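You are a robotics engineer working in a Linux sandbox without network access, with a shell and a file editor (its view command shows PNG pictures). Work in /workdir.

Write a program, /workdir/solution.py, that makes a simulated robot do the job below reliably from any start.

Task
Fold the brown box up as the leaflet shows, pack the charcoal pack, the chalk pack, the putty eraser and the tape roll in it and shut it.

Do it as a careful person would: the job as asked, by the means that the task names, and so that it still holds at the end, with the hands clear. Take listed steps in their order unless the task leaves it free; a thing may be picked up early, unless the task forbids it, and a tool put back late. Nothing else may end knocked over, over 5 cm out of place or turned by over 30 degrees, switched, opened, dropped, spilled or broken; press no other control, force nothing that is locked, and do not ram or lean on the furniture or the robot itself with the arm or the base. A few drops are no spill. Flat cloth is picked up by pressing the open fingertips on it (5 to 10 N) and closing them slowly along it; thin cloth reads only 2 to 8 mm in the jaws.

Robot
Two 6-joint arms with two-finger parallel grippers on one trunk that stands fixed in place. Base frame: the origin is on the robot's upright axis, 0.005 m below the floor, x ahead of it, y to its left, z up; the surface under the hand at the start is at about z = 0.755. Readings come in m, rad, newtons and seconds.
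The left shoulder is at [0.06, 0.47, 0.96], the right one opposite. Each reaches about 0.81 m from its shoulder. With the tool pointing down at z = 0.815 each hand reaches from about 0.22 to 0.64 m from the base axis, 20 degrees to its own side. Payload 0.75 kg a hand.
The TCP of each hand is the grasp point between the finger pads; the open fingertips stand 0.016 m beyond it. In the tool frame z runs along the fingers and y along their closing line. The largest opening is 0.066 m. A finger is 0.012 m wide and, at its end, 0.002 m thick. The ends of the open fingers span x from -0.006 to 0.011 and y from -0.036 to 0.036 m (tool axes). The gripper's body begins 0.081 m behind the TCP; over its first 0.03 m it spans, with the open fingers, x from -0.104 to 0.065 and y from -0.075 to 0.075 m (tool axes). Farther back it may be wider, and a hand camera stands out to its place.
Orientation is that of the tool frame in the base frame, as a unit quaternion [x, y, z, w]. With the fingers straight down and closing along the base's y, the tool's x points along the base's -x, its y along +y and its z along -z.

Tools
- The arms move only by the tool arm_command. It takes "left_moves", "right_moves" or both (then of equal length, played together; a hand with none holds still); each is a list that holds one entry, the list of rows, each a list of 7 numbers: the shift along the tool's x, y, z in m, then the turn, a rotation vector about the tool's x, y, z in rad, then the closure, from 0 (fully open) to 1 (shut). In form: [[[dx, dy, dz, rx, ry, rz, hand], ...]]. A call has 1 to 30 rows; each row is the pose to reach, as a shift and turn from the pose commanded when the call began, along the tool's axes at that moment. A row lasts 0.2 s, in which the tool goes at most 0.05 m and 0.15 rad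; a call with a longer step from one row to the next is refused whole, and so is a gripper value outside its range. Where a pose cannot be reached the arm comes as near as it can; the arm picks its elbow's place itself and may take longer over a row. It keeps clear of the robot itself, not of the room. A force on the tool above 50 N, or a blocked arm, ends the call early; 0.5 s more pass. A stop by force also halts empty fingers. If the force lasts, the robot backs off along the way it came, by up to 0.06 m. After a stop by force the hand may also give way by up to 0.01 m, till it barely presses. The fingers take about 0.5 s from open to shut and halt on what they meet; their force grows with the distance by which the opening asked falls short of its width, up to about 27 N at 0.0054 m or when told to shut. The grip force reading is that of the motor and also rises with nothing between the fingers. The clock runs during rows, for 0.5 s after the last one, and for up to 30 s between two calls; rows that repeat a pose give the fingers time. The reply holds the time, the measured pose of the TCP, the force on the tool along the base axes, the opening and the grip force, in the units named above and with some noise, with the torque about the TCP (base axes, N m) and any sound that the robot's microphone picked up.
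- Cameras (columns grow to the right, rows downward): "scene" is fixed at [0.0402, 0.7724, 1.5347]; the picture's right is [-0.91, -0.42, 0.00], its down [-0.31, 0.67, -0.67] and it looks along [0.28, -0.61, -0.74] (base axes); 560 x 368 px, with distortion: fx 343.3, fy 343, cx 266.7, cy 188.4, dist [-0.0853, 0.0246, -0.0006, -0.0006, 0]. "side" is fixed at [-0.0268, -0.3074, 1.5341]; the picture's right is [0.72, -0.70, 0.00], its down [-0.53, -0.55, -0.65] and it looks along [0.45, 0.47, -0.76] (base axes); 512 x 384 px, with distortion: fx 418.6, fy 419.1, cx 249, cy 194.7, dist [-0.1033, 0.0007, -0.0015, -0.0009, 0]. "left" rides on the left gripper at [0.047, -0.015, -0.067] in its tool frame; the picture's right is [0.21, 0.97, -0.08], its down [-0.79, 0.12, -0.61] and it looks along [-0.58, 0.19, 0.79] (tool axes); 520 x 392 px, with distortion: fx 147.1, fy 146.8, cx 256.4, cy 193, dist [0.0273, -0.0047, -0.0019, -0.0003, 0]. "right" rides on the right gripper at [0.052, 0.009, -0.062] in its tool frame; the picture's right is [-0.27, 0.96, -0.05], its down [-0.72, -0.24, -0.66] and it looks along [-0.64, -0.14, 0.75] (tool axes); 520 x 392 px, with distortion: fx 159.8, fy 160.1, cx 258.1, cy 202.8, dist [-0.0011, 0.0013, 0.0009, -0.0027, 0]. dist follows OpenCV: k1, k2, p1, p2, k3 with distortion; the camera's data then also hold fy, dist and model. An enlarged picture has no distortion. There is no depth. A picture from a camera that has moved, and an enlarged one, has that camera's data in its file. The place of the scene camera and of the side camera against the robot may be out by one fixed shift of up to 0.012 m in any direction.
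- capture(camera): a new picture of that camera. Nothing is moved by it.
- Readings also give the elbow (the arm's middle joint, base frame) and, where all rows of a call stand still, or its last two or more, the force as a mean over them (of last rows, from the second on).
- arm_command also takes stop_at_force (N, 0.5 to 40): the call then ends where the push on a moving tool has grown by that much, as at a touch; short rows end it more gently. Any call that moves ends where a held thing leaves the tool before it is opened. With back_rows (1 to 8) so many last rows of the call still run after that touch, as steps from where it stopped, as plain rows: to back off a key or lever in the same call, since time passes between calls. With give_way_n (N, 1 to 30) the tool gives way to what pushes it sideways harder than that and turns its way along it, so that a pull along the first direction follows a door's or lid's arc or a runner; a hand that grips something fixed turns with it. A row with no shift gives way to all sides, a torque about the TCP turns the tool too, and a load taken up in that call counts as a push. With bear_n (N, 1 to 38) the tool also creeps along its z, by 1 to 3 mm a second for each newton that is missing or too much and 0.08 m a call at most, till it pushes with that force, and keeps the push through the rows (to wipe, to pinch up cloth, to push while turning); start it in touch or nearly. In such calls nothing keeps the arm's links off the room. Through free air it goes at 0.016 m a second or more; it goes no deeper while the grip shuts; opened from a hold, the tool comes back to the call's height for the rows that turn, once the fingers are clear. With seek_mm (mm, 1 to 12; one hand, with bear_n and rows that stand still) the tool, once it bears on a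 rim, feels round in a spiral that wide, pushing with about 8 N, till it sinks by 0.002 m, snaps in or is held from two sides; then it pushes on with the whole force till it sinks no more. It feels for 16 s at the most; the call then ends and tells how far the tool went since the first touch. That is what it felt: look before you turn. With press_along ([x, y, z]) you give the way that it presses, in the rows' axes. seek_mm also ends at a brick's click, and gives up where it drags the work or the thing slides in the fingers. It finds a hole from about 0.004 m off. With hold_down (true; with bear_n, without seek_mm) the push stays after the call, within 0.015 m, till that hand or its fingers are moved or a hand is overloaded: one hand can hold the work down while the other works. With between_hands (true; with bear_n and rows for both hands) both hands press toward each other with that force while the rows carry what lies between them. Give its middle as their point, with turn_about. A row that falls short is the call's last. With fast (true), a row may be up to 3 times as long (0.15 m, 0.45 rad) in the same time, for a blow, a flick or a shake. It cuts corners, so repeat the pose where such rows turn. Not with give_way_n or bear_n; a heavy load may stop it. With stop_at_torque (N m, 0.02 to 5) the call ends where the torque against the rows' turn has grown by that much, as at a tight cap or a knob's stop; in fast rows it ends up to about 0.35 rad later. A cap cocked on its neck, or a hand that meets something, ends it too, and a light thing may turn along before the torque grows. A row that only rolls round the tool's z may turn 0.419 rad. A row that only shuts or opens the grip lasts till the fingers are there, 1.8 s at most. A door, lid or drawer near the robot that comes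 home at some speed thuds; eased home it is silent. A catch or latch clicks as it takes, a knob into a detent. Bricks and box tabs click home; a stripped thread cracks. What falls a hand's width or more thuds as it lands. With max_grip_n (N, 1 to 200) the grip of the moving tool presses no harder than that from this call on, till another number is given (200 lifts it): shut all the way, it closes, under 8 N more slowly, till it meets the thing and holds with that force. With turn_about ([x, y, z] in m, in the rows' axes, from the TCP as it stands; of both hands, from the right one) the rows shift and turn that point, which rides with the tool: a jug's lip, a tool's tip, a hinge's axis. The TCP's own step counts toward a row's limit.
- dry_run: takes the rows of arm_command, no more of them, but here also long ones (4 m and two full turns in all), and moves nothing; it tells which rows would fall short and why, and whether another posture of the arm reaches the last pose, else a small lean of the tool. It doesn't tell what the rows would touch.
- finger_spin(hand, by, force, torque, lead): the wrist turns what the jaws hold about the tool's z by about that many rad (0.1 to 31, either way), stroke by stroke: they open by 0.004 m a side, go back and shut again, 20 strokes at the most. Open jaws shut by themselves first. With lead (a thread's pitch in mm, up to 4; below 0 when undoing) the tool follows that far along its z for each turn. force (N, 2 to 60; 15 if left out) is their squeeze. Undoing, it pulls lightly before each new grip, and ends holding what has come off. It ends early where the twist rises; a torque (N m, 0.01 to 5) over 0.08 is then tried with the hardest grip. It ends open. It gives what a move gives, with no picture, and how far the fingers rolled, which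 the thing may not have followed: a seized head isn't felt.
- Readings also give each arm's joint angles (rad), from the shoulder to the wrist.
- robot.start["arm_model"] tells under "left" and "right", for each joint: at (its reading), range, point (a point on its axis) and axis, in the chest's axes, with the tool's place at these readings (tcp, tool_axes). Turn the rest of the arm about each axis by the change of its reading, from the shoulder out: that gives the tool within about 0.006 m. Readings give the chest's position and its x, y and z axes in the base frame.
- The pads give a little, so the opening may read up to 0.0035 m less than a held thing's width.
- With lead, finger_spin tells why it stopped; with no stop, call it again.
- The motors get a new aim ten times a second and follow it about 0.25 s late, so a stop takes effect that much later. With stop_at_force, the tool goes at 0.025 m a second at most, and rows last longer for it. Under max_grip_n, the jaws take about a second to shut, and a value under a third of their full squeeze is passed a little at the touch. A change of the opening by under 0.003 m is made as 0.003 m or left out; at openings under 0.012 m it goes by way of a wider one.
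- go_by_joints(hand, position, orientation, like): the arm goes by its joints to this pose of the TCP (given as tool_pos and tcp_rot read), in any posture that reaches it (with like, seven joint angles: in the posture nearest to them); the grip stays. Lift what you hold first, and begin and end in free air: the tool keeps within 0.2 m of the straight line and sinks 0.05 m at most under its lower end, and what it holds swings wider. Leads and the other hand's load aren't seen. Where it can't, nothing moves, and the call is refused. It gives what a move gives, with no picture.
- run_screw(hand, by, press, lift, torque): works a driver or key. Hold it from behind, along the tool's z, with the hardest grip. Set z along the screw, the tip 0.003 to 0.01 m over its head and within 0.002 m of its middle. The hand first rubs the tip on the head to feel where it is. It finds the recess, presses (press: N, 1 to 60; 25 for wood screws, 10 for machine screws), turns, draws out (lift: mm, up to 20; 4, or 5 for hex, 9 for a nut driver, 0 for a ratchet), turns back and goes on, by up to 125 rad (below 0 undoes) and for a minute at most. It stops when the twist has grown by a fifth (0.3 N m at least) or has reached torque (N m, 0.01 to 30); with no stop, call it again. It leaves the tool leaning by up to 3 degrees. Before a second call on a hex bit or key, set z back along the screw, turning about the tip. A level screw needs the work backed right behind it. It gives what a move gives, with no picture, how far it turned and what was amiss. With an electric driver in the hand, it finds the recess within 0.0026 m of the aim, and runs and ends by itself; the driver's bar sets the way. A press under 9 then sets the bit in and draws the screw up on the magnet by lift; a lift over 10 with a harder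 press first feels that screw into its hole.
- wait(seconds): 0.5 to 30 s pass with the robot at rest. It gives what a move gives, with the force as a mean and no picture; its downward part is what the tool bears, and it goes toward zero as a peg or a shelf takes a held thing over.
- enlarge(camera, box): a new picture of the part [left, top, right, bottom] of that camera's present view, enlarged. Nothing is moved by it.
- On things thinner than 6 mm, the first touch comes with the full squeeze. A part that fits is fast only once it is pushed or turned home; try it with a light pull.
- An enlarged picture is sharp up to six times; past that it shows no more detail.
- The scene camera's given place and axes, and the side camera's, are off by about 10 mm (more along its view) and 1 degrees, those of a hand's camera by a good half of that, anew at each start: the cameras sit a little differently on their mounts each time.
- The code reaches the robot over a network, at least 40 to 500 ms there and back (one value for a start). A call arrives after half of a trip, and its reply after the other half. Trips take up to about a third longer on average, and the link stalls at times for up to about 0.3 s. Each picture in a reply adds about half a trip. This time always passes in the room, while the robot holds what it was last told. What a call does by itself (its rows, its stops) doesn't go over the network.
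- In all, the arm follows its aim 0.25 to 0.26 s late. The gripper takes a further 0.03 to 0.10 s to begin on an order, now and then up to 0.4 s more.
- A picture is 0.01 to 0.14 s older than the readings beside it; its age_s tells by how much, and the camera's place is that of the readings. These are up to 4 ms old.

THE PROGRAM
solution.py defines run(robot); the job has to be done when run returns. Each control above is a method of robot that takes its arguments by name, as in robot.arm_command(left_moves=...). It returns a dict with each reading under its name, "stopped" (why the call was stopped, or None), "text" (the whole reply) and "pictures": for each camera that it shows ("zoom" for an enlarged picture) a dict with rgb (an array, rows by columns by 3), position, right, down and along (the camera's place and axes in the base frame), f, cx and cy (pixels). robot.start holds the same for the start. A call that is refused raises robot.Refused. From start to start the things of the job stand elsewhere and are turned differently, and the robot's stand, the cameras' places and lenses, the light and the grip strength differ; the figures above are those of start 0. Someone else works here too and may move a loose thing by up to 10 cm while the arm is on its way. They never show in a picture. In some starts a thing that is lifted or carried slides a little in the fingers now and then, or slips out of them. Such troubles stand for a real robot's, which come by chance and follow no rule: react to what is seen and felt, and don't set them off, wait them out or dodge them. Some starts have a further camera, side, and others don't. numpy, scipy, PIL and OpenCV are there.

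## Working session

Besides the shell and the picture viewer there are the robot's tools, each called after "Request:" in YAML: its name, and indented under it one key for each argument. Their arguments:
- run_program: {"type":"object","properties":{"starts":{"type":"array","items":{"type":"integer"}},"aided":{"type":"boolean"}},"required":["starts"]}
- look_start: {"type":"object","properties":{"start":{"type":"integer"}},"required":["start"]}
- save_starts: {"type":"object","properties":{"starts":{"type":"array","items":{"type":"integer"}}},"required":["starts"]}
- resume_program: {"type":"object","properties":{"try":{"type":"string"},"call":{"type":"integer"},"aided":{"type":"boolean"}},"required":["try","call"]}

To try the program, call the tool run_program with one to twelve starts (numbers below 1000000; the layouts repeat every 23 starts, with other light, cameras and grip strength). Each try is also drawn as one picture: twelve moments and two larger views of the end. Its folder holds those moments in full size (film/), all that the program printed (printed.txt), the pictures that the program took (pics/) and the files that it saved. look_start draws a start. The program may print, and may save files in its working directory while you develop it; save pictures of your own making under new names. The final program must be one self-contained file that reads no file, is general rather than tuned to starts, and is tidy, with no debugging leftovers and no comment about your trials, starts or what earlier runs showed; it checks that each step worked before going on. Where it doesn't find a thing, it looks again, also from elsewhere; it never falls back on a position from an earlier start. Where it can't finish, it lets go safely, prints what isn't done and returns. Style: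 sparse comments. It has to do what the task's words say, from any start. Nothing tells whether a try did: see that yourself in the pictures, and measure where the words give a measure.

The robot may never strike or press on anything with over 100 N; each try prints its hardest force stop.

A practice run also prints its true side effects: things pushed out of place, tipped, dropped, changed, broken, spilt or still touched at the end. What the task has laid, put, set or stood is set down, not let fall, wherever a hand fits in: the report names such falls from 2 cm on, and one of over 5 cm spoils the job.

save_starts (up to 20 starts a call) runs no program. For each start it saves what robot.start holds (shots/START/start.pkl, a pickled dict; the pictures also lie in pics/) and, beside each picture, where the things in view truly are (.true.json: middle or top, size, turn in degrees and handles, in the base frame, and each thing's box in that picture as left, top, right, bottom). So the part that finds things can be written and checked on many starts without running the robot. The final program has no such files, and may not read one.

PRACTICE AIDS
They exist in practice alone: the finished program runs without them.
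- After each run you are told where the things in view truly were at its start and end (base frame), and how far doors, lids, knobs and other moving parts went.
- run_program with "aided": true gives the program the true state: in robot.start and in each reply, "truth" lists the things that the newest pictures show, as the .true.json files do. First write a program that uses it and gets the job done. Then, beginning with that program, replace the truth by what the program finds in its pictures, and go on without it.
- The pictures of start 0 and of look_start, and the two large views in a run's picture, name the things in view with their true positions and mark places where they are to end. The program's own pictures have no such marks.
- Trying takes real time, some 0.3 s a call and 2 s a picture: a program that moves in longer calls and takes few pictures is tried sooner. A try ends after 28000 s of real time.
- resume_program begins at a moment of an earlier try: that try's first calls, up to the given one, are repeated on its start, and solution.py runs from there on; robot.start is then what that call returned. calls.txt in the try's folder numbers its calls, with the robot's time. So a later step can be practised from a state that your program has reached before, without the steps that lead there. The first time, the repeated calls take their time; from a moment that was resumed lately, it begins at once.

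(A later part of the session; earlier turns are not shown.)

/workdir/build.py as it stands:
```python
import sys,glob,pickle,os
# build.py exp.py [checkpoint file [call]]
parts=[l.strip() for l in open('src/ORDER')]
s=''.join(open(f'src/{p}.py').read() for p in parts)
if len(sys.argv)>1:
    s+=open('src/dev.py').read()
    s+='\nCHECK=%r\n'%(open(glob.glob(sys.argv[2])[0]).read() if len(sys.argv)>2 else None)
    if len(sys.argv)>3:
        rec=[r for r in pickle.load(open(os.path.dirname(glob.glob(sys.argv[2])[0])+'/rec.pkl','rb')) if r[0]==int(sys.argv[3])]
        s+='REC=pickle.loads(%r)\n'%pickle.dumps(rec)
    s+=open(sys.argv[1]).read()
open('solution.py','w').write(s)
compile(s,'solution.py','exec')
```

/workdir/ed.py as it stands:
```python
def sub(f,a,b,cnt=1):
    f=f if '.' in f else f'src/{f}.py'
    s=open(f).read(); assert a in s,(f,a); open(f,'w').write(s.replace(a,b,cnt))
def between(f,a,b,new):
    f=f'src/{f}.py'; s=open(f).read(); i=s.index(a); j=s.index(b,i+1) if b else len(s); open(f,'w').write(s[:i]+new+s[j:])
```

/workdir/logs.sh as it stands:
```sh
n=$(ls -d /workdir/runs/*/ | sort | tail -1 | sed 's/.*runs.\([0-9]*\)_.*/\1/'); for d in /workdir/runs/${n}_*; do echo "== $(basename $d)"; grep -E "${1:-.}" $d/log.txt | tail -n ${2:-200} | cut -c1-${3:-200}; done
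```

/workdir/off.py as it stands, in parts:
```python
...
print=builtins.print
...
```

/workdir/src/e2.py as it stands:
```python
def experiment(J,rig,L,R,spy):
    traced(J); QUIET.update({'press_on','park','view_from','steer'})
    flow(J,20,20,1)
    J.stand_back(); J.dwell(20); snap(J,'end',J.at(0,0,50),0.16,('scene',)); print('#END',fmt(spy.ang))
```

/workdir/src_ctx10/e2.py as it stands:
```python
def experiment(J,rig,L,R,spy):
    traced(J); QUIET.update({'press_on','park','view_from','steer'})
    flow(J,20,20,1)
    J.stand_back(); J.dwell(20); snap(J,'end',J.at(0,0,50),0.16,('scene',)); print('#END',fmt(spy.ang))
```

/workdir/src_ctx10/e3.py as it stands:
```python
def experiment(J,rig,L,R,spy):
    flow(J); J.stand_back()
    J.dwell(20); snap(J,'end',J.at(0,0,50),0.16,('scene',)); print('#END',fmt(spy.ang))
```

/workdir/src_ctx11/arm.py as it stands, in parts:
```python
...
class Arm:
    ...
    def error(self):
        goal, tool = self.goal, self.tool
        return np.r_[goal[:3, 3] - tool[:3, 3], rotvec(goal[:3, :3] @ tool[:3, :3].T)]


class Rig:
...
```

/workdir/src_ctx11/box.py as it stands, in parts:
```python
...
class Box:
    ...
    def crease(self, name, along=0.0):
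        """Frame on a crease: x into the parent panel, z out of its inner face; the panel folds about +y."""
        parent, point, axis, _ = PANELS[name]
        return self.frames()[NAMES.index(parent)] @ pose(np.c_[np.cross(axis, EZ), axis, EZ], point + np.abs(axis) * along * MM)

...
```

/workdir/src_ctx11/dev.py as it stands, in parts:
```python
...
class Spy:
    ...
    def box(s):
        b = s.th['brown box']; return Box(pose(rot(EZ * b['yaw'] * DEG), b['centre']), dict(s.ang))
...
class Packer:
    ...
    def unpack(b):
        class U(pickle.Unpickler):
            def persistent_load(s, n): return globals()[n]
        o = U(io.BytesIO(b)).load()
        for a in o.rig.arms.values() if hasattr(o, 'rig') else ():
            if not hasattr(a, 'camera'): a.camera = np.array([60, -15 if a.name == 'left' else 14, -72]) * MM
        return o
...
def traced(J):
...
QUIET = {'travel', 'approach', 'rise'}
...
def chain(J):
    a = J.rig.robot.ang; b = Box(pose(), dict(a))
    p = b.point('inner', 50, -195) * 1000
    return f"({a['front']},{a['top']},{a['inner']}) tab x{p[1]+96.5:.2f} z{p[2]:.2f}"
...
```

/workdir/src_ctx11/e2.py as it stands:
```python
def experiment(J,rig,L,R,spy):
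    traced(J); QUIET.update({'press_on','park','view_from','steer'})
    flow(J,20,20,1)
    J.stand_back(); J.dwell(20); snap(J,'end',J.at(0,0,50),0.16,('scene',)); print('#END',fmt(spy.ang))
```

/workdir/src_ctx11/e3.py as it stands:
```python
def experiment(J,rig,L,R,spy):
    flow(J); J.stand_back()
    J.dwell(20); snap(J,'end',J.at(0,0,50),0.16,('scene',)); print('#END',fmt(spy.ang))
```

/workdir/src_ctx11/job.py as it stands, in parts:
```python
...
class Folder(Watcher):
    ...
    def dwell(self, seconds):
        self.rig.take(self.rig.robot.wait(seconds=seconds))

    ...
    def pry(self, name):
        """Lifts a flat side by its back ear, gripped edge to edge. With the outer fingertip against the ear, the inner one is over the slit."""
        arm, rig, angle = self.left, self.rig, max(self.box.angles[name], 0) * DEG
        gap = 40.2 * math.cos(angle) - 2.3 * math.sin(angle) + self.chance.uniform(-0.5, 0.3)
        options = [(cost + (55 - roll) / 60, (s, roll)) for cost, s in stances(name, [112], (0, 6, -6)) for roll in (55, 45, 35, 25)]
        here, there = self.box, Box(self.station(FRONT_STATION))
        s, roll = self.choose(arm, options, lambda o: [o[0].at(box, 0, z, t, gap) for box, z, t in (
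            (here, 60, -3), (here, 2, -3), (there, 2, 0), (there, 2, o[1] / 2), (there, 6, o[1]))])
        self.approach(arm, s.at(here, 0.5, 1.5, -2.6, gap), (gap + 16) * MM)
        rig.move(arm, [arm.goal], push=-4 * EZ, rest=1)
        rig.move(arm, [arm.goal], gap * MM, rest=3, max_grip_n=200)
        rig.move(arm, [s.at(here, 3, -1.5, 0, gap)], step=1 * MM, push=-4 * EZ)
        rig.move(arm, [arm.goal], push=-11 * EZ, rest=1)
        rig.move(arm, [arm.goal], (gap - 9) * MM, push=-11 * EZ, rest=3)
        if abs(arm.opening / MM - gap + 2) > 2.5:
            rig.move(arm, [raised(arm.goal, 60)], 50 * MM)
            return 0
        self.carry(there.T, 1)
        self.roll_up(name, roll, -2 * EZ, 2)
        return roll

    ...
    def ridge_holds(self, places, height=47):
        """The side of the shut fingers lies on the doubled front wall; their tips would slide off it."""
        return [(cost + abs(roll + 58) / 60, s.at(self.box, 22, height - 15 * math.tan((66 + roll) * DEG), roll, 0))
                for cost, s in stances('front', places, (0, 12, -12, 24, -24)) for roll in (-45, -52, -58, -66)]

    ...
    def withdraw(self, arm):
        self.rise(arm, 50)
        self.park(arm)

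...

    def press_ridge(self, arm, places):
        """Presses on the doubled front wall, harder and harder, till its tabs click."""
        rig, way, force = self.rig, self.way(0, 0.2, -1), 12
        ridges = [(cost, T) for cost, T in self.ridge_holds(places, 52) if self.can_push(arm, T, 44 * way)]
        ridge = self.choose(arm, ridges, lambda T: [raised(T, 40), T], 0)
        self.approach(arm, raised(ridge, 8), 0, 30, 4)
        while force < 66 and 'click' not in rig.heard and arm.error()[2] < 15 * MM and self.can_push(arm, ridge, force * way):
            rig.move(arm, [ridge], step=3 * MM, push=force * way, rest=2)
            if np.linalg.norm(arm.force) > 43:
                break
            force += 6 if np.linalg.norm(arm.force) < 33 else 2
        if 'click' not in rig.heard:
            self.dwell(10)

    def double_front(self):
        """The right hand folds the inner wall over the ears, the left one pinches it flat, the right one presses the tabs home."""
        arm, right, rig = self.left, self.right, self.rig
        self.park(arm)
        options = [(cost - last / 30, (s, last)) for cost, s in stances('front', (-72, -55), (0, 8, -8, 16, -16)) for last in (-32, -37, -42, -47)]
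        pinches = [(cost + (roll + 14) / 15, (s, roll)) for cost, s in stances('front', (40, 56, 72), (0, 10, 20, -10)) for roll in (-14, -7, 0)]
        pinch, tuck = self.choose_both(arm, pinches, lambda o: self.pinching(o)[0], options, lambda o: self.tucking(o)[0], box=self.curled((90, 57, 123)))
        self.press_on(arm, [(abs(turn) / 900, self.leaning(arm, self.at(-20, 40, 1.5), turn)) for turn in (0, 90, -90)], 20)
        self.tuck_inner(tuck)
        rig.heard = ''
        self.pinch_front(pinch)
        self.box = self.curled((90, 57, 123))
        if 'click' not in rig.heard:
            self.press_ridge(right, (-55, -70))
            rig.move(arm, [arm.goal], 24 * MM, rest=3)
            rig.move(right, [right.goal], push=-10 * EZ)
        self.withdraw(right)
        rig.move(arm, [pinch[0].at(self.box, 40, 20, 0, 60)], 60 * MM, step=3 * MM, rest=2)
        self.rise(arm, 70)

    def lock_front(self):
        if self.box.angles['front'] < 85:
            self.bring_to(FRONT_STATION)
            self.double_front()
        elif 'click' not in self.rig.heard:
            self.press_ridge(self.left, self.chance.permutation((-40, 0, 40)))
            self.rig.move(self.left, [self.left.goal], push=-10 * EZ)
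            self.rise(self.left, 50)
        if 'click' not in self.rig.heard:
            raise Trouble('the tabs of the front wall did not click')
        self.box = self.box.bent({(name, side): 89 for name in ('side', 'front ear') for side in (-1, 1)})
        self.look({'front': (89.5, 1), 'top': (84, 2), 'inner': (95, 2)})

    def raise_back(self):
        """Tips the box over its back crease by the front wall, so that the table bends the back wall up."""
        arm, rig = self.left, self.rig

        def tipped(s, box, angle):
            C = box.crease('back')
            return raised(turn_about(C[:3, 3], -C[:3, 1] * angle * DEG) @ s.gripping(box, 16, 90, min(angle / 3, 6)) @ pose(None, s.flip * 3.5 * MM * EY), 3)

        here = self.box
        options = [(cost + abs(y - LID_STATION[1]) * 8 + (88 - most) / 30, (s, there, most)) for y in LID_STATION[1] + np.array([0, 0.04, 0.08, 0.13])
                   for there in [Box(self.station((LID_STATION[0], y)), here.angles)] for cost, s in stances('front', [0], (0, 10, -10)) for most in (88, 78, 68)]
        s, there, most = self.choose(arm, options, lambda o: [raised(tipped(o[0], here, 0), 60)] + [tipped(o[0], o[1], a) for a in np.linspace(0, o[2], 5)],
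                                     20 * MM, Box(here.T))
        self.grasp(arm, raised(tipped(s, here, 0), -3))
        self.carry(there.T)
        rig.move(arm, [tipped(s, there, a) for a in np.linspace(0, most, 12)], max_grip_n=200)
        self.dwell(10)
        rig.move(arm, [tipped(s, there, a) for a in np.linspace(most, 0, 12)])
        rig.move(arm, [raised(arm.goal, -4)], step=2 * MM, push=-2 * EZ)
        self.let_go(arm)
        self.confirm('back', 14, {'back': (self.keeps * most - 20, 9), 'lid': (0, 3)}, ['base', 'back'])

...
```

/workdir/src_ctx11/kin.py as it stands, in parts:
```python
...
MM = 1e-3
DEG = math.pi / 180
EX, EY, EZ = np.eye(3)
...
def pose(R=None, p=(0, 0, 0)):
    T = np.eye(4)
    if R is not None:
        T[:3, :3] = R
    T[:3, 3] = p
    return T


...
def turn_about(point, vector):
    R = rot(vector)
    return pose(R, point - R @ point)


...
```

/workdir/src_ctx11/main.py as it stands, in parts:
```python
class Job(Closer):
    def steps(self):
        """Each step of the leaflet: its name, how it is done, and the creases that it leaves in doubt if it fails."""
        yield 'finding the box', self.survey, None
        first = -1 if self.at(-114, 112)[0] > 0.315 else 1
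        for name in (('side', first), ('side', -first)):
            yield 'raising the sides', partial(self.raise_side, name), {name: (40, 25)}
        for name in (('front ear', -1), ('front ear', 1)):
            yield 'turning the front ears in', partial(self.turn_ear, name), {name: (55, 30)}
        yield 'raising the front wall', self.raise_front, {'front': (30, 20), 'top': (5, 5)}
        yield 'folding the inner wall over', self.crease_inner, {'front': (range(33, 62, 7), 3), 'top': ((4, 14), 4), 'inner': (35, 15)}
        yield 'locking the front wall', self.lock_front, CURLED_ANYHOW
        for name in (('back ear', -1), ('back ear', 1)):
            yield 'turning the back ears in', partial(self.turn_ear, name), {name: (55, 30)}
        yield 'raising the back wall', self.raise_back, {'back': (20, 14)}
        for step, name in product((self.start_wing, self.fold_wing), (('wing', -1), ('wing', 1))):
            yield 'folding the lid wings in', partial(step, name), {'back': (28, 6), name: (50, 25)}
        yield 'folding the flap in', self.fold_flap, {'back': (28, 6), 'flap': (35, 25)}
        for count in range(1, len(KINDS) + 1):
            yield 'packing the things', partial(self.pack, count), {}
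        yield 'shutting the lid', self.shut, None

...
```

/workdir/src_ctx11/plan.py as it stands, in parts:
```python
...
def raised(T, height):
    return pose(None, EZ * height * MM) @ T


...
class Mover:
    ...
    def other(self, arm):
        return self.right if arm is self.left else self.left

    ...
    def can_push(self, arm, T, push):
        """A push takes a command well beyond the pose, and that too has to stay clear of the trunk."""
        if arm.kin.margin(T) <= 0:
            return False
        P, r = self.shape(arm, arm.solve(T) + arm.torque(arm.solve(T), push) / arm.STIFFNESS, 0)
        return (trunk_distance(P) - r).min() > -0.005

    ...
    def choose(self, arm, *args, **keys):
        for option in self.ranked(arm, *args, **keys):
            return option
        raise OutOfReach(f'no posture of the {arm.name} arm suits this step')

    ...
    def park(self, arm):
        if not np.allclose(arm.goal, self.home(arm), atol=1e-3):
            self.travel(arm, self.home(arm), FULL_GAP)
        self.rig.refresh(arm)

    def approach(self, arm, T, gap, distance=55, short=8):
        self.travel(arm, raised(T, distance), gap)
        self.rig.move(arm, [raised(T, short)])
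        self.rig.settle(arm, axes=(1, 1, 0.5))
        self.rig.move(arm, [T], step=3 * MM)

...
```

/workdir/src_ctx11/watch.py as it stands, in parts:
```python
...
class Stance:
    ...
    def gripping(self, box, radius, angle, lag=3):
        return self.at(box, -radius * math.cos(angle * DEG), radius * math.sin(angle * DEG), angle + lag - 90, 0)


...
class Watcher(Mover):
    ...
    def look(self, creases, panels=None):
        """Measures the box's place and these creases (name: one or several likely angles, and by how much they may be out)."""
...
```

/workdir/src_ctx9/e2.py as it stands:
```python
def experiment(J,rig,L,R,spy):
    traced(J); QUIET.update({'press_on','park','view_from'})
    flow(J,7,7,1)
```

View /workdir/v/m.png

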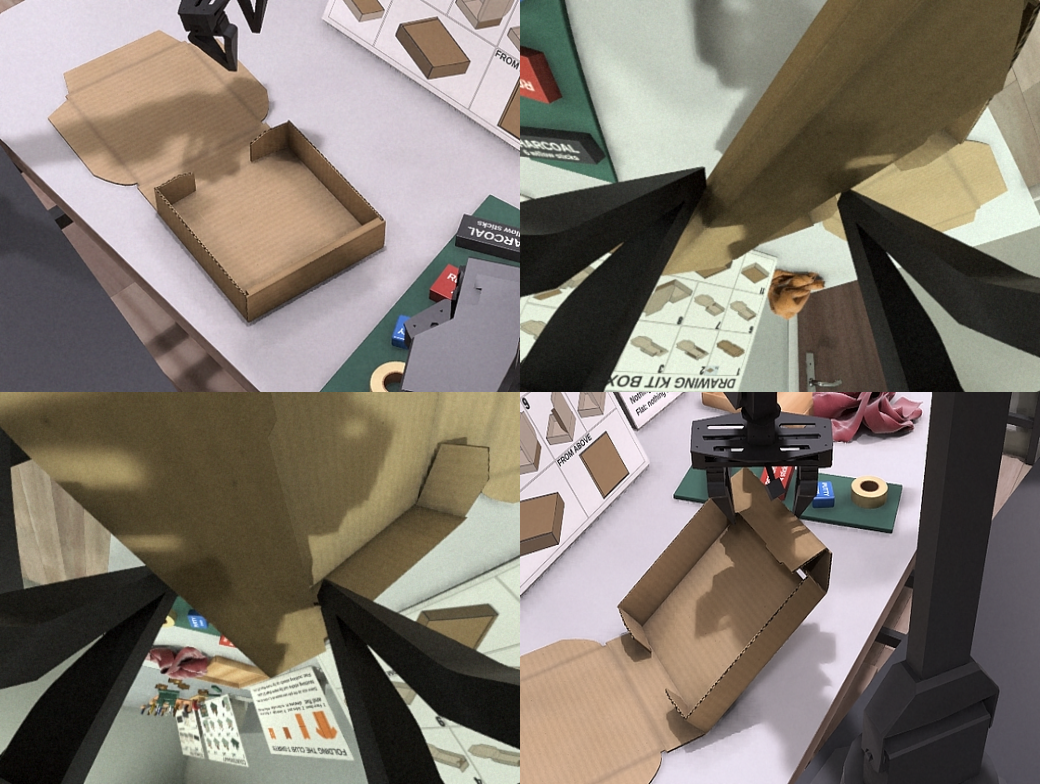

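```bash
cd /workdir && cat > t17.py <<'E'
exec(open('off.py').read())
for d in sorted(glob.glob('runs/'+sys.argv[1])):
    log=open(d+'/log.txt').read(); ck={int(n):k for k,n in re.findall(r'CHECKPOINT (\d+) call (\d+)',log)}; o=[]
    for f in sorted(glob.glob(d+'/look*.pkl')):
        n=int(f[-8:-4]); step=min([k for m,k in ck.items() if m>=n],default='xx')
        if step>='07':
            t=Packer.unpack(open(f,'rb').read())['true']
            if t is not None:
                s=f"{t.angles['top']:.0f}"
                if not o or o[-1][1]!=s: o.append((step,s))
    print(d[5:],' '.join(f'{a}:{b}' for a,b in o), re.findall(r'#(\d+) ! heard: click',log), re.findall(r'END.*top=(\d+)',log))
E
python3 t17.py '0[78][134]*'; sed -n 1,60p src/dev.py | grep -n "ang" | head
```

```text
071_start10 07:90 10:78 12:79 ['391'] ['79']
071_start7 07:90 10:82 ['417'] []
071_start8 07:89 10:78 20:80 ['350'] ['80']
071_start9 07:89 10:81 12:82 13:81 ['394'] []
073_start11 07:92 10:80 ['403'] ['80']
073_start12 07:84 10:75 ['418'] []
073_start7 xx:5 xx:6 xx:5 [] []
073_start9 07:86 10:79 ['399'] []
074_start12 07:89 10:81 ['414'] ['81']
074_start13 07:87 10:77 ['523'] ['77']
074_start14 xx:40 xx:34 xx:40 xx:34 xx:41 [] []
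074_start17 07:90 10:81 ['385'] []
074_start7 07:85 10:79 ['394'] ['79']
081_start46 07:91 10:78 12:79 ['373'] []
081_start60 07:9 07:81 xx:43 ['429'] []
081_start61 07:88 10:76 ['449'] ['76']
081_start62 07:81 10:71 11:81 16:80 ['401', '494'] ['80']
081_start64 07:90 10:80 11:82 ['436'] []
081_start65 07:85 10:74 ['379'] ['74']
16:def fmt(angles):
17:    return ' '.join(f'{abbr(k)}={v:.0f}' for k, v in angles.items() if abs(v) > 1.5)
20:        s.r = robot; s.start = robot.start; s.Refused = robot.Refused; s.n = 0; s.th = {}; s.ang = {}; s.fresh = {}; s.k = 0; s.shown = {}; s.rec = []; s.J = None; s.take(robot.start)
25:            if 'moves' in t and t['name'][10:] in SHORT: s.ang[SHORT[t['name'][10:]]] = s.fresh[SHORT[t['name'][10:]]] = t['now']
27:        b = s.th['brown box']; return Box(pose(rot(EZ * b['yaw'] * DEG), b['centre']), dict(s.ang))
31:        return f"box {[round(x*1000) for x in b['centre']]} {b['yaw']:.0f} t{b['tilt']} " + s.changed()
32:    def changed(s):
```

```bash
cd /workdir && grep -n "def brief" -A 8 src/dev.py; cat > src/e4.py <<'E'
def experiment(J,rig,L,R,spy):
    global brief
    b=brief; brief=lambda J,a,t,f: b(J,a,t+chain(J),f)
    QUIET.update({'view_from','press_on'}); traced(J)
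    mv=Rig.move
    def move(s,arm,poses,*a,**k):
        if len(poses)==12:
            for i in range(0,12,2): mv(s,arm,poses[i:i+2],*a,**k)
        else: mv(s,arm,poses,*a,**k)
    Rig.move=move
    J.confirm=lambda *a:None
    J.raise_back(); del J.confirm
E
python3 build.py src/e4.py 'runs/081_start65/ck_09.txt'; grep 'CHECKPOINT 0[69]' runs/081_start6[025]/log.txt
```

```text
9:def brief(J, a, tag='', f=-1):
10-    print(f"#{J.rig.robot.n} {tag} {tip(J,a,f).round(1).tolist()} F{(J.box.T[:3,:3].T@a.force).round().astype(int).tolist()} o{a.opening*1000:.1f} {J.rig.robot.state()}".replace(', ', ','))
11-SHORT = {'left side': ('side', -1), 'right side': ('side', 1), 'left front ear': ('front ear', -1), 'right front ear': ('front ear', 1),
12-         'front wall': 'front', 'wall top': 'top', 'inner wall': 'inner', 'left back ear': ('back ear', -1), 'right back ear': ('back ear', 1),
13-         'back wall': 'back', 'lid': 'lid', 'left lid wing': ('wing', -1), 'right lid wing': ('wing', 1), 'lid flap': 'flap'}
14-def abbr(k):
15-    return k if isinstance(k, str) else ''.join(w[0] for w in k[0].split()) + '-+'[k[1] > 0]
16-def fmt(angles):
17-    return ' '.join(f'{abbr(k)}={v:.0f}' for k, v in angles.items() if abs(v) > 1.5)
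runs/081_start60/log.txt:CHECKPOINT 06 call 376
runs/081_start60/log.txt:CHECKPOINT 09 call 493
runs/081_start62/log.txt:CHECKPOINT 06 call 367
runs/081_start62/log.txt:CHECKPOINT 09 call 466
runs/081_start65/log.txt:CHECKPOINT 06 call 338
runs/081_start65/log.txt:CHECKPOINT 09 call 445
```

Request:
resume_program:
  try: "081_start65"
  call: 445
  aided: true

```text
start 65: the program ran to its end; ended at 1117 s after 22 calls; force stops 0; side effects: none; picture: runs/082_start65/film.png
truly, at the start (base frame, m): brown box middle [0.449, 0.172, 0.742], turned 3.0 degrees; charcoal pack middle [0.544, -0.11, 0.759], turned 86.0 degrees; brown box inside top [0.449, 0.174, 0.744], turned 3.0 degrees; chalk pack middle [0.467, -0.098, 0.758], turned -150.0 degrees; putty eraser middle [0.373, -0.085, 0.757], turned -111.0 degrees; tape roll middle [0.294, -0.124, 0.759], turned -143.0 degrees; brown box left side middle [0.335, 0.166, 0.742], turned to 0.0 degrees (shut 90.0, open 0.0); brown box left back ear middle [0.329, 0.285, 0.742], turned to 0.0 degrees (shut 90.0, open 0.0); brown box back wall middle [0.442, 0.291, 0.742], turned to -0.0 degrees (shut 90.0, open 0.0); narrow green board middle [0.418, -0.106, 0.745], turned -93.0 degrees; brown box left front ear middle [0.341, 0.045, 0.742], turned to -0.0 degrees (shut 90.0, open 0.0); brown box front wall middle [0.455, 0.053, 0.742], turned to -0.0 degrees (shut 90.0, open 0.0); brown box wall top middle [0.456, 0.027, 0.742], turned to -0.0 degrees (shut 90.0, open 0.0); brown box right side middle [0.563, 0.178, 0.742], turned to 0.0 degrees (shut 90.0, open 0.0); brown box left lid wing middle [0.332, 0.403, 0.742], turned to 0.0 degrees (shut 90.0, open 0.0); brown box right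 back ear middle [0.556, 0.297, 0.742], turned to 0.0 degrees (shut 90.0, open 0.0)
truly, at the end (base frame, m): brown box middle [0.404, 0.115, 0.742], turned 0.0 degrees; charcoal pack middle [0.544, -0.11, 0.759], turned 86.0 degrees; brown box inside top [0.404, 0.117, 0.744], turned 0.0 degrees; chalk pack middle [0.467, -0.098, 0.758], turned -150.0 degrees; putty eraser middle [0.373, -0.085, 0.757], turned -111.0 degrees; tape roll middle [0.294, -0.124, 0.759], turned -143.0 degrees; brown box wall top middle [0.405, 0.021, 0.789], turned to 72.9 degrees (shut 90.0, open 0.0); brown box inner wall middle [0.405, 0.025, 0.767], turned to 105.8 degrees (shut 90.0, open 0.0); brown box front wall middle [0.405, 0.018, 0.765], turned to 89.7 degrees (shut 90.0, open 0.0); brown box right front ear middle [0.468, 0.022, 0.766], turned to 89.6 degrees (shut 90.0, open 0.0); brown box left front ear middle [0.342, 0.021, 0.766], turned to 89.6 degrees (shut 90.0, open 0.0); brown box right side middle [0.496, 0.116, 0.765], turned to 88.9 degrees (shut 90.0, open 0.0); brown box left side middle [0.312, 0.114, 0.765], turned to 88.9 degrees (shut 90.0, open 0.0); narrow green board middle [0.418, -0.106, 0.745], turned -93.0 degrees; brown box right back ear middle [0.47, 0.211, 0.765], turned to 85.5 degrees (shut 90.0, open 0.0); brown box left back ear middle [0.337, 0.209, 0.765], turned to 85.9 degrees (shut 90.0, open 0.0)
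truly, parts that move: brown box left side turns from 90 (shut) to 0 (open) degrees: 0 at the start, 0 to 138.2 on the way, 88.9 at the end; brown box left back ear turns from 90 (shut) to 0 (open) degrees: 0 at the start, -5.6 to 145.3 on the way, 85.9 at the end; brown box back wall turns from 90 (shut) to 0 (open) degrees: -0 at the start, -2.2 to 88.2 on the way, 36.6 at the end; brown box left front ear turns from 90 (shut) to 0 (open) degrees: -0 at the start, -5.4 to 144.7 on the way, 89.6 at the end; brown box front wall turns from 90 (shut) to 0 (open) degrees: -0 at the start, -2.2 to 90.7 on the way, 89.7 at the end; brown box wall top turns from 90 (shut) to 0 (open) degrees: -0 at the start, -0.1 to 86.3 on the way, 72.9 at the end; brown box right side turns from 90 (shut) to 0 (open) degrees: 0 at the start, 0 to 137.3 on the way, 88.9 at the end; brown box left lid wing turns from 90 (shut) to 0 (open) degrees: 0 at the start, 0 to 0.4 on the way, 0.4 at the end
```

```bash
cd /workdir && ./logs.sh . 30 150; sed -n 33,52p src/dev.py
```

```text
== 082_start65
#450 grasp:2 l e[1,0,1] g22(89.5,84.7,95.9) tab x6.49 z-0.79 [7.9,-93.5,16.4] F[5,-5,7] o8.5 box [399,236,743] 1 t0 front=90 top=85 inner=96 s-=89 fe-
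#451 carry:10 l e[0,1,0] g22(89.5,84.2,96.4) tab x6.48 z-0.73 [10.1,-216.3,17.7] F[-12,19,3] o8.5 box [404,114,743] 1 t0 
#452 raise_back:15 l e[-1,1,1] g22(90.5,84.2,96.4) tab x6.47 z-0.85 [9.5,-89.2,45.7] F[12,-18,-5] o8.5 box [407,115,759] 0 t8 
#453 raise_back:15 l e[-2,1,-2] g24(90.5,84.2,96.4) tab x6.47 z-0.85 [10.4,-70.5,97.8] F[13,-14,-5] o9.2 box [407,124,788] 0 t23 
#454 raise_back:15 l e[-1,0,-1] g25(90.5,84.1,96.5) tab x6.47 z-0.83 [9.7,-38.0,138.7] F[10,-11,-4] o9.4 box [406,140,810] 0 t39 back=30
#455 raise_back:15 l e[0,2,-1] g25(90.5,84.1,96.5) tab x6.47 z-0.83 [8.9,2.8,170.2] F[11,-7,-5] o9.4 box [405,159,826] 0 t55 back=48
#456 raise_back:15 l e[-2,1,-1] g24(90.5,83.6,97.0) tab x6.46 z-0.77 [10.2,53.7,189.3] F[1,-1,7] o9.2 box [406,183,837] 0 t71 back=67
#457 raise_back:15 l e[-2,-1,0] g24(90.5,82.6,97.9) tab x6.53 z-0.65 [10.2,107.7,192.9] F[4,-2,6] o9.2 box [405,209,841] 0 t88 top=83 inner=98 back=86
#459 raise_back:17 l e[-1,0,0] g22(90.5,79.3,101.2) tab x6.47 z-0.26 [9.5,80.2,192.7] F[-2,2,-9] o8.5 box [404,189,840] 0 t83 top=79 inner=101 back=81
#460 raise_back:17 l e[-2,0,-2] g22(90.4,78.6,101.9) tab x6.46 z-0.16 [10.0,28.5,183.1] F[0,0,-9] o8.5 box [406,163,832] 0 t68 back=68
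#461 raise_back:17 l e[-1,1,-5] g22(90.5,78.3,102.2) tab x6.45 z-0.13 [9.9,-18.6,160.0] F[-9,6,5] o8.5 box [406,141,818] 0 t52 back=52 be-=86 be+=86
#462 raise_back:17 l e[-2,1,-3] g22(90.5,78.3,102.2) tab x6.45 z-0.13 [10.5,-56.6,121.4] F[-10,8,3] o8.7 box [407,126,797] 0 t34 back=37
#463 raise_back:17 l e[0,2,-1] g23(90.5,78.1,102.3) tab x6.52 z-0.11 [8.2,-82.9,72.5] F[-10,13,3] o8.7 box [405,116,771] 0 t17 
#464 raise_back:17 l e[1,1,1] g21(89.8,74.6,105.7) tab x6.50 z0.38 [7.7,-93.8,19.7] F[-11,18,3] o8.5 box [404,114,744] 0 t1 top=75 inner=106
#465 raise_back:18 l e[0,0,-1] g22(89.9,74.3,106.0) tab x6.49 z0.41 [8.4,-93.0,17.0] F[-10,13,7] o8.5 box [404,115,742] 0 t0 
#466 let_go:1 l e[1,0,0] g0(89.7,72.9,105.8) tab x7.74 z0.61 [7.8,-93.2,16.0] F[-2,3,-3] o30.4 box [404,115,742] 0 t0 top=73
CHECKPOINT end call 467
        new = {k: s.fresh[k] for k in NAMES if k in s.fresh and abs(s.fresh[k] - s.shown.get(k, 0)) > 1.5}; s.shown.update(new)
        return ' '.join(f'{abbr(k)}={v:.0f}' for k, v in new.items())
    def __getattr__(s, name):
        def f(**k):
            s.n += 1
            if s.rec and s.rec[-1][0] == s.n - 1: s.rec[-1][1].update({a.name: a.command for a in s.J.rig.arms.values()})
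            r = getattr(s.r, name)(**k); s.take(r)
            s.last = r
            if s.J and name == 'arm_command':
                s.rec.append((s.n, {a.name: a.command for a in s.J.rig.arms.values()}, {x: y for x, y in r.items() if x not in ('pictures', 'truth', 'text')}))
                if s.n % 5 == 0: pickle.dump(s.rec, open('rec.pkl', 'wb'))
            odd = [l for l in r['text'].split('\n') if not re.match(r'(left_|right_|chest|time_s|taken|left joints|right joints|[\d.]+ times|every row|stops so far)', l)]
            if odd: print(f'  #{s.n} !', ' | '.join(odd)[:300])
            return r
        return f
def note(J, tag=''):
    r = J.rig
    o = ' '.join(f"{a.name[0]}: e{(J.box.T[:3,:3].T@a.error()[:3]*1000).round().astype(int).tolist()} fz{a.force[2]:.0f} o{a.opening*1000:.1f}" for a in r.arms.values() if a.aim is not None and a.tool[2,3]<J.box.T[2,3]+0.29)
    print(f'#{r.robot.n} {tag} {o} | {r.robot.state()}'.replace(', ', ','))
def snap(J, tag, P=None, half=0.16, cams=('scene', 'side')):
```

```bash
cd /workdir && cat > /tmp/e.py <<'E'
from ed import *
between('job','''    def press_ridge''','''    def double_front''','''    def press_ridge(self, arm, places):
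        """Presses firmly on the doubled front wall, and harder still if its tabs have not clicked."""
        rig, way, force = self.rig, self.way(0, 0.2, -1), 12
        ridges = [(cost, T) for cost, T in self.ridge_holds(places, 52) if self.can_push(arm, T, 44 * way)]
        ridge = self.choose(arm, ridges, lambda T: [raised(T, 40), T], 0)
        self.approach(arm, raised(ridge, 8), 0, 30, 4)
        while force <= (30 if 'click' in rig.heard else 64) and arm.error()[2] < 15 * MM and self.can_push(arm, ridge, force * way):
            rig.move(arm, [ridge], step=3 * MM, push=force * way, rest=2)
            if np.linalg.norm(arm.force) > 43:
                break
            force += 6 if np.linalg.norm(arm.force) < 33 else 2
        self.dwell(2 if 'click' in rig.heard else 10)

    def seat_tabs(self, arm):
        self.park(self.other(arm))
        self.press_ridge(arm, self.chance.permutation((-30, 0, 30)))
        self.rig.move(arm, [arm.goal], push=-10 * EZ)
        self.withdraw(arm)

''')
between('job','''            self.press_ridge(self.left, self''','''        if 'click' not in self.rig.heard:
            raise''','''            self.seat_tabs(self.left)
''')
between('job','''    def raise_back''','''        here = self.box
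        options = [(cost + abs(y - LID''','''    def raise_back(self):
        """Tips the box over its back crease by the front wall, so that the table bends the back wall up.
        The hand only ever rolls inward on the doubled wall, as rolling outward would draw its tabs."""
        arm, rig = self.left, self.rig

        def tipped(s, box, angle, roll=0):
            C = box.crease('back')
            return raised(turn_about(C[:3, 3], -C[:3, 1] * angle * DEG) @ s.gripping(box, 16, 90, roll) @ pose(None, s.flip * 3.5 * MM * EY), 3)

''')
sub('job','[tipped(o[0], o[1], a) for a','[tipped(o[0], o[1], a, 6) for a')
sub('job','[tipped(s, there, a) for a in np.linspace(0, most, 12)]','[tipped(s, there, a, min(a / 3, 2)) for a in np.linspace(0, most, 12)]')
sub('job','[tipped(s, there, a) for a in np.linspace(most, 0, 12)]','[tipped(s, there, a, 8) for a in np.linspace(most - 6, 0, 12)]')
E
PYTHONPATH=. python3 /tmp/e.py; cat >> src/e4.py <<'E'
    J.look({'back':(32,9)}); J.seat_tabs(R); print(chain(J))
E
python3 build.py src/e4.py 'runs/081_start60/ck_09.txt'
```

```text
(no output)
```

Request:
resume_program:
  try: "081_start60"
  call: 493
  aided: true

```text
start 60: the program ran to its end; ended at 1275 s after 41 calls; force stops 0; side effects: none; picture: runs/083_start60/film.png
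truly, at the start (base frame, m): brown box middle [0.458, 0.309, 0.76], turned 6.0 degrees; charcoal pack middle [0.603, 0.051, 0.776], turned 127.0 degrees; brown box inside top [0.458, 0.311, 0.761], turned 6.0 degrees; chalk pack middle [0.525, 0.007, 0.775], turned -67.0 degrees; putty eraser middle [0.442, 0.005, 0.774], turned 129.0 degrees; tape roll middle [0.386, -0.041, 0.775], turned -3.0 degrees; narrow green board middle [0.499, 0.011, 0.762], turned -70.0 degrees; brown box left side middle [0.345, 0.296, 0.76], turned to 0.0 degrees (shut 90.0, open 0.0); brown box left back ear middle [0.332, 0.414, 0.76], turned to 0.0 degrees (shut 90.0, open 0.0); brown box back wall middle [0.445, 0.427, 0.76], turned to -0.0 degrees (shut 90.0, open 0.0); brown box left front ear middle [0.359, 0.175, 0.76], turned to -0.0 degrees (shut 90.0, open 0.0); brown box inner wall middle [0.477, 0.139, 0.76], turned to 0.0 degrees (shut 90.0, open 0.0); brown box front wall middle [0.472, 0.19, 0.76], turned to -0.0 degrees (shut 90.0, open 0.0); brown box wall top middle [0.474, 0.165, 0.76], turned to -0.0 degrees (shut 90.0, open 0.0); red drape middle [0.503, -0.262, 0.777], its own corners [[0.469, -0.252, 0.759], [0.434, -0.327, 0.775], [0.587, -0.309, 0.759], [0.512, -0.172, 0.759]], 28% lying open; brown box right side middle [0.572, 0.322, 0.76], turned to 0.0 degrees (shut 90.0, open 0.0)
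truly, at the end (base frame, m): brown box middle [0.388, 0.177, 0.76], turned 6.0 degrees; charcoal pack middle [0.603, 0.051, 0.776], turned 127.0 degrees; brown box inside top [0.388, 0.178, 0.761], turned 6.0 degrees; chalk pack middle [0.525, 0.007, 0.775], turned -67.0 degrees; putty eraser middle [0.442, 0.005, 0.774], turned 129.0 degrees; tape roll middle [0.386, -0.041, 0.775], turned -3.0 degrees; brown box left lid wing middle [0.261, 0.38, 0.833], turned to 0.2 degrees (shut 90.0, open 0.0); brown box lid flap middle [0.356, 0.481, 0.888], turned to 0.0 degrees (shut 90.0, open 0.0); brown box lid middle [0.365, 0.388, 0.831], turned to -1.0 degrees (shut 90.0, open 0.0); brown box left back ear middle [0.312, 0.264, 0.782], turned to 86.3 degrees (shut 90.0, open 0.0); brown box left side middle [0.297, 0.167, 0.782], turned to 89.7 degrees (shut 90.0, open 0.0); brown box back wall middle [0.376, 0.292, 0.772], turned to 32.4 degrees (shut 90.0, open 0.0); brown box right lid wing middle [0.469, 0.402, 0.833], turned to 0.1 degrees (shut 90.0, open 0.0); brown box right back ear middle [0.444, 0.278, 0.782], turned to 85.5 degrees (shut 90.0, open 0.0); brown box wall top middle [0.398, 0.084, 0.805], turned to 92.5 degrees (shut 90.0, open 0.0); brown box left front ear middle [0.335, 0.077, 0.782], turned to 89.6 degrees (shut 90.0, open 0.0)
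truly, parts that move: brown box left side turns from 90 (shut) to 0 (open) degrees: 0 at the start, 0 to 136.4 on the way, 89.7 at the end; brown box left back ear turns from 90 (shut) to 0 (open) degrees: 0 at the start, -3.2 to 146 on the way, 86.3 at the end; brown box back wall turns from 90 (shut) to 0 (open) degrees: -0 at the start, -2.7 to 82.1 on the way, 32.4 at the end; brown box left front ear turns from 90 (shut) to 0 (open) degrees: -0 at the start, -2.5 to 145.5 on the way, 89.6 at the end; brown box inner wall turns from 90 (shut) to 0 (open) degrees: 0 at the start, 0 to 127.8 on the way, 86.6 at the end; brown box front wall turns from 90 (shut) to 0 (open) degrees: -0 at the start, -3 to 90.8 on the way, 89.4 at the end; brown box wall top turns from 90 (shut) to 0 (open) degrees: -0 at the start, -0 to 94 on the way, 92.5 at the end; brown box right side turns from 90 (shut) to 0 (open) degrees: 0 at the start, -0.1 to 137.5 on the way, 89.7 at the end
```

```bash
cd /workdir && ./logs.sh . 32 132
```

```text
== 083_start60
#497 grasp:2 l e[0,-1,1] g21(89.6,81.2,99.3) tab x6.51 z-0.38 [-0.2,-92.4,14.9] F[0,1,4] o8.5 box [398,227,760] 1 t0 front=90 top=81
#498 carry:10 l e[-1,-1,0] g20(89.6,80.8,99.7) tab x6.51 z-0.33 [-6.3,-137.9,16.1] F[-14,16,2] o8.5 box [387,180,761] 5 t0 
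#499 raise_back:16 l e[-1,0,0] g21(90.4,80.7,99.8) tab x6.50 z-0.41 [1.1,-88.7,44.7] F[13,-17,-4] o8.5 box [387,181,776] 5 t8 
#500 raise_back:16 l e[-1,0,0] g21(90.5,80.7,99.8) tab x6.50 z-0.42 [0.9,-70.4,94.6] F[13,-13,-2] o8.7 box [386,189,805] 5 t23 
#501 raise_back:16 l e[-1,0,0] g22(90.5,80.7,99.8) tab x6.50 z-0.42 [0.5,-38.7,137.1] F[14,-10,-4] o8.8 box [384,206,828] 5 t37 back
#502 raise_back:16 l e[0,1,0] g22(90.5,80.6,99.9) tab x6.50 z-0.41 [0.5,2.6,169.3] F[13,-7,-3] o8.9 box [382,226,845] 5 t53 back=43
#503 raise_back:16 l e[-1,1,-1] g22(90.5,80.4,100.1) tab x6.49 z-0.39 [0.6,52.4,189.1] F[3,-1,6] o8.9 box [380,250,855] 5 t69 back=6
#504 raise_back:16 l e[-1,0,-1] g22(90.5,80.2,100.3) tab x6.49 z-0.36 [1.3,105.4,193.9] F[5,-2,6] o8.9 box [378,277,859] 5 t85 back=
#506 raise_back:18 l e[0,0,-1] g22(90.5,79.3,101.2) tab x6.47 z-0.26 [-0.2,61.3,191.0] F[-3,2,-8] o8.8 box [379,243,856] 5 t79 top=7
#507 raise_back:18 l e[-1,0,-3] g22(90.5,79.1,101.4) tab x6.47 z-0.23 [1.0,13.5,177.8] F[-1,3,-6] o8.7 box [383,219,847] 5 t64 back=
#508 raise_back:18 l e[0,1,-4] g22(90.5,79.1,101.4) tab x6.47 z-0.23 [0.6,-28.5,151.8] F[-11,7,6] o9.0 box [384,202,831] 5 t48 back=
#509 raise_back:18 l e[-1,1,-4] g33(90.5,79.0,101.5) tab x6.46 z-0.22 [1.6,-61.2,114.8] F[-11,9,6] o8.9 box [386,189,811] 5 t32 
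#510 raise_back:18 l e[-1,0,-3] g33(90.5,79.0,101.5) tab x6.46 z-0.22 [1.2,-83.2,69.9] F[-12,12,3] o8.9 box [387,181,788] 5 t17 
#511 raise_back:18 l e[-1,0,-2] g33(90.5,78.9,101.6) tab x6.46 z-0.21 [1.2,-93.3,20.9] F[-12,14,4] o9.0 box [387,179,763] 5 t2 
#512 raise_back:19 l e[0,0,-2] g33(90.6,78.9,101.6) tab x6.46 z-0.22 [0.2,-93.0,16.3] F[6,-4,8] o9.2 box [386,180,761] 5 t0 
#513 let_go:1 l e[0,1,-1] g0(89.5,77.1,101.8) tab x7.72 z0.14 [-0.2,-94.2,15.2] F[3,-5,0] o30.2 box [386,180,760] 5 t0 top=77
#520 LOOK [392,179] 5 d[-1,1] a0.82 top=77(+8) back=32(-1)
#525 press_ridge:7 r e[10,-4,4] g4(90.5,77.1,101.8) tab x7.72 z0.00 [-40.0,-70.8,44.0] F[-9,-13,11] o0.0 box [384,182,760] 5 t0 back
#526 press_ridge:7 r e[10,-5,4] g4(90.4,77.1,101.7) tab x7.80 z0.02 [-40.1,-69.9,44.1] F[8,4,15] o0.0 box [384,182,760] 5 t0 
#527 press_ridge:7 r e[11,-5,5] g3(90.6,86.5,94.1) tab x6.49 z-1.14 [-40.9,-69.3,43.0] F[16,11,22] o0.0 box [384,182,760] 4 t0 top=8
#528 press_ridge:7 r e[12,-6,6] g4(90.6,93.3,87.3) tab x6.48 z-1.97 [-42.5,-68.9,42.1] F[13,6,28] o0.0 box [382,182,760] 5 t0 top=93
#529 press_ridge:7 r e[13,-6,6] g4(90.6,93.8,86.7) tab x6.56 z-2.03 [-43.0,-68.6,42.0] F[19,9,36] o0.0 box [381,183,760] 5 t0 
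#530 press_ridge:7 r e[13,-6,6] g4(90.6,93.9,86.6) tab x6.56 z-2.04 [-43.2,-68.5,42.0] F[22,10,37] o0.0 box [381,183,760] 5 t0 
#532 seat_tabs:3 r e[2,4,5] g4(89.4,92.5,86.6) tab x7.74 z-1.72 [-31.7,-78.5,42.7] F[-11,-9,3] o0.0 box [388,177,760] 6 t0 
(89.4,92.5,86.6) tab x7.74 z-1.72
CHECKPOINT end call 534
```

```bash
cd /workdir && cat > /tmp/e.py <<'E'
from ed import *
sub('job','''        if 'click' not in rig.heard:
            self.press_ridge(right, (-55, -70))
            rig.move(arm, [arm.goal], 24 * MM, rest=3)
            rig.move(right, [right.goal], push=-10 * EZ)
''','''        self.press_ridge(right, (-55, -70))
        rig.move(arm, [arm.goal], 24 * MM, rest=3)
        rig.move(right, [right.goal], push=-10 * EZ)
''')
sub('main','''        for step, name in product((self.start_wing''','''        yield 'pressing the tabs home', partial(self.seat_tabs, self.right), {}
        for step, name in product((self.start_wing''')
E
PYTHONPATH=. python3 /tmp/e.py; sed -i 's/20,20/21,21/' src/e2.py; cat src/e2.py; python3 build.py src/e3.py
```

```text
def experiment(J,rig,L,R,spy):
    traced(J); QUIET.update({'press_on','park','view_from','steer'})
    flow(J,21,21,1)
    J.stand_back(); J.dwell(20); snap(J,'end',J.at(0,0,50),0.16,('scene',)); print('#END',fmt(spy.ang))
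```

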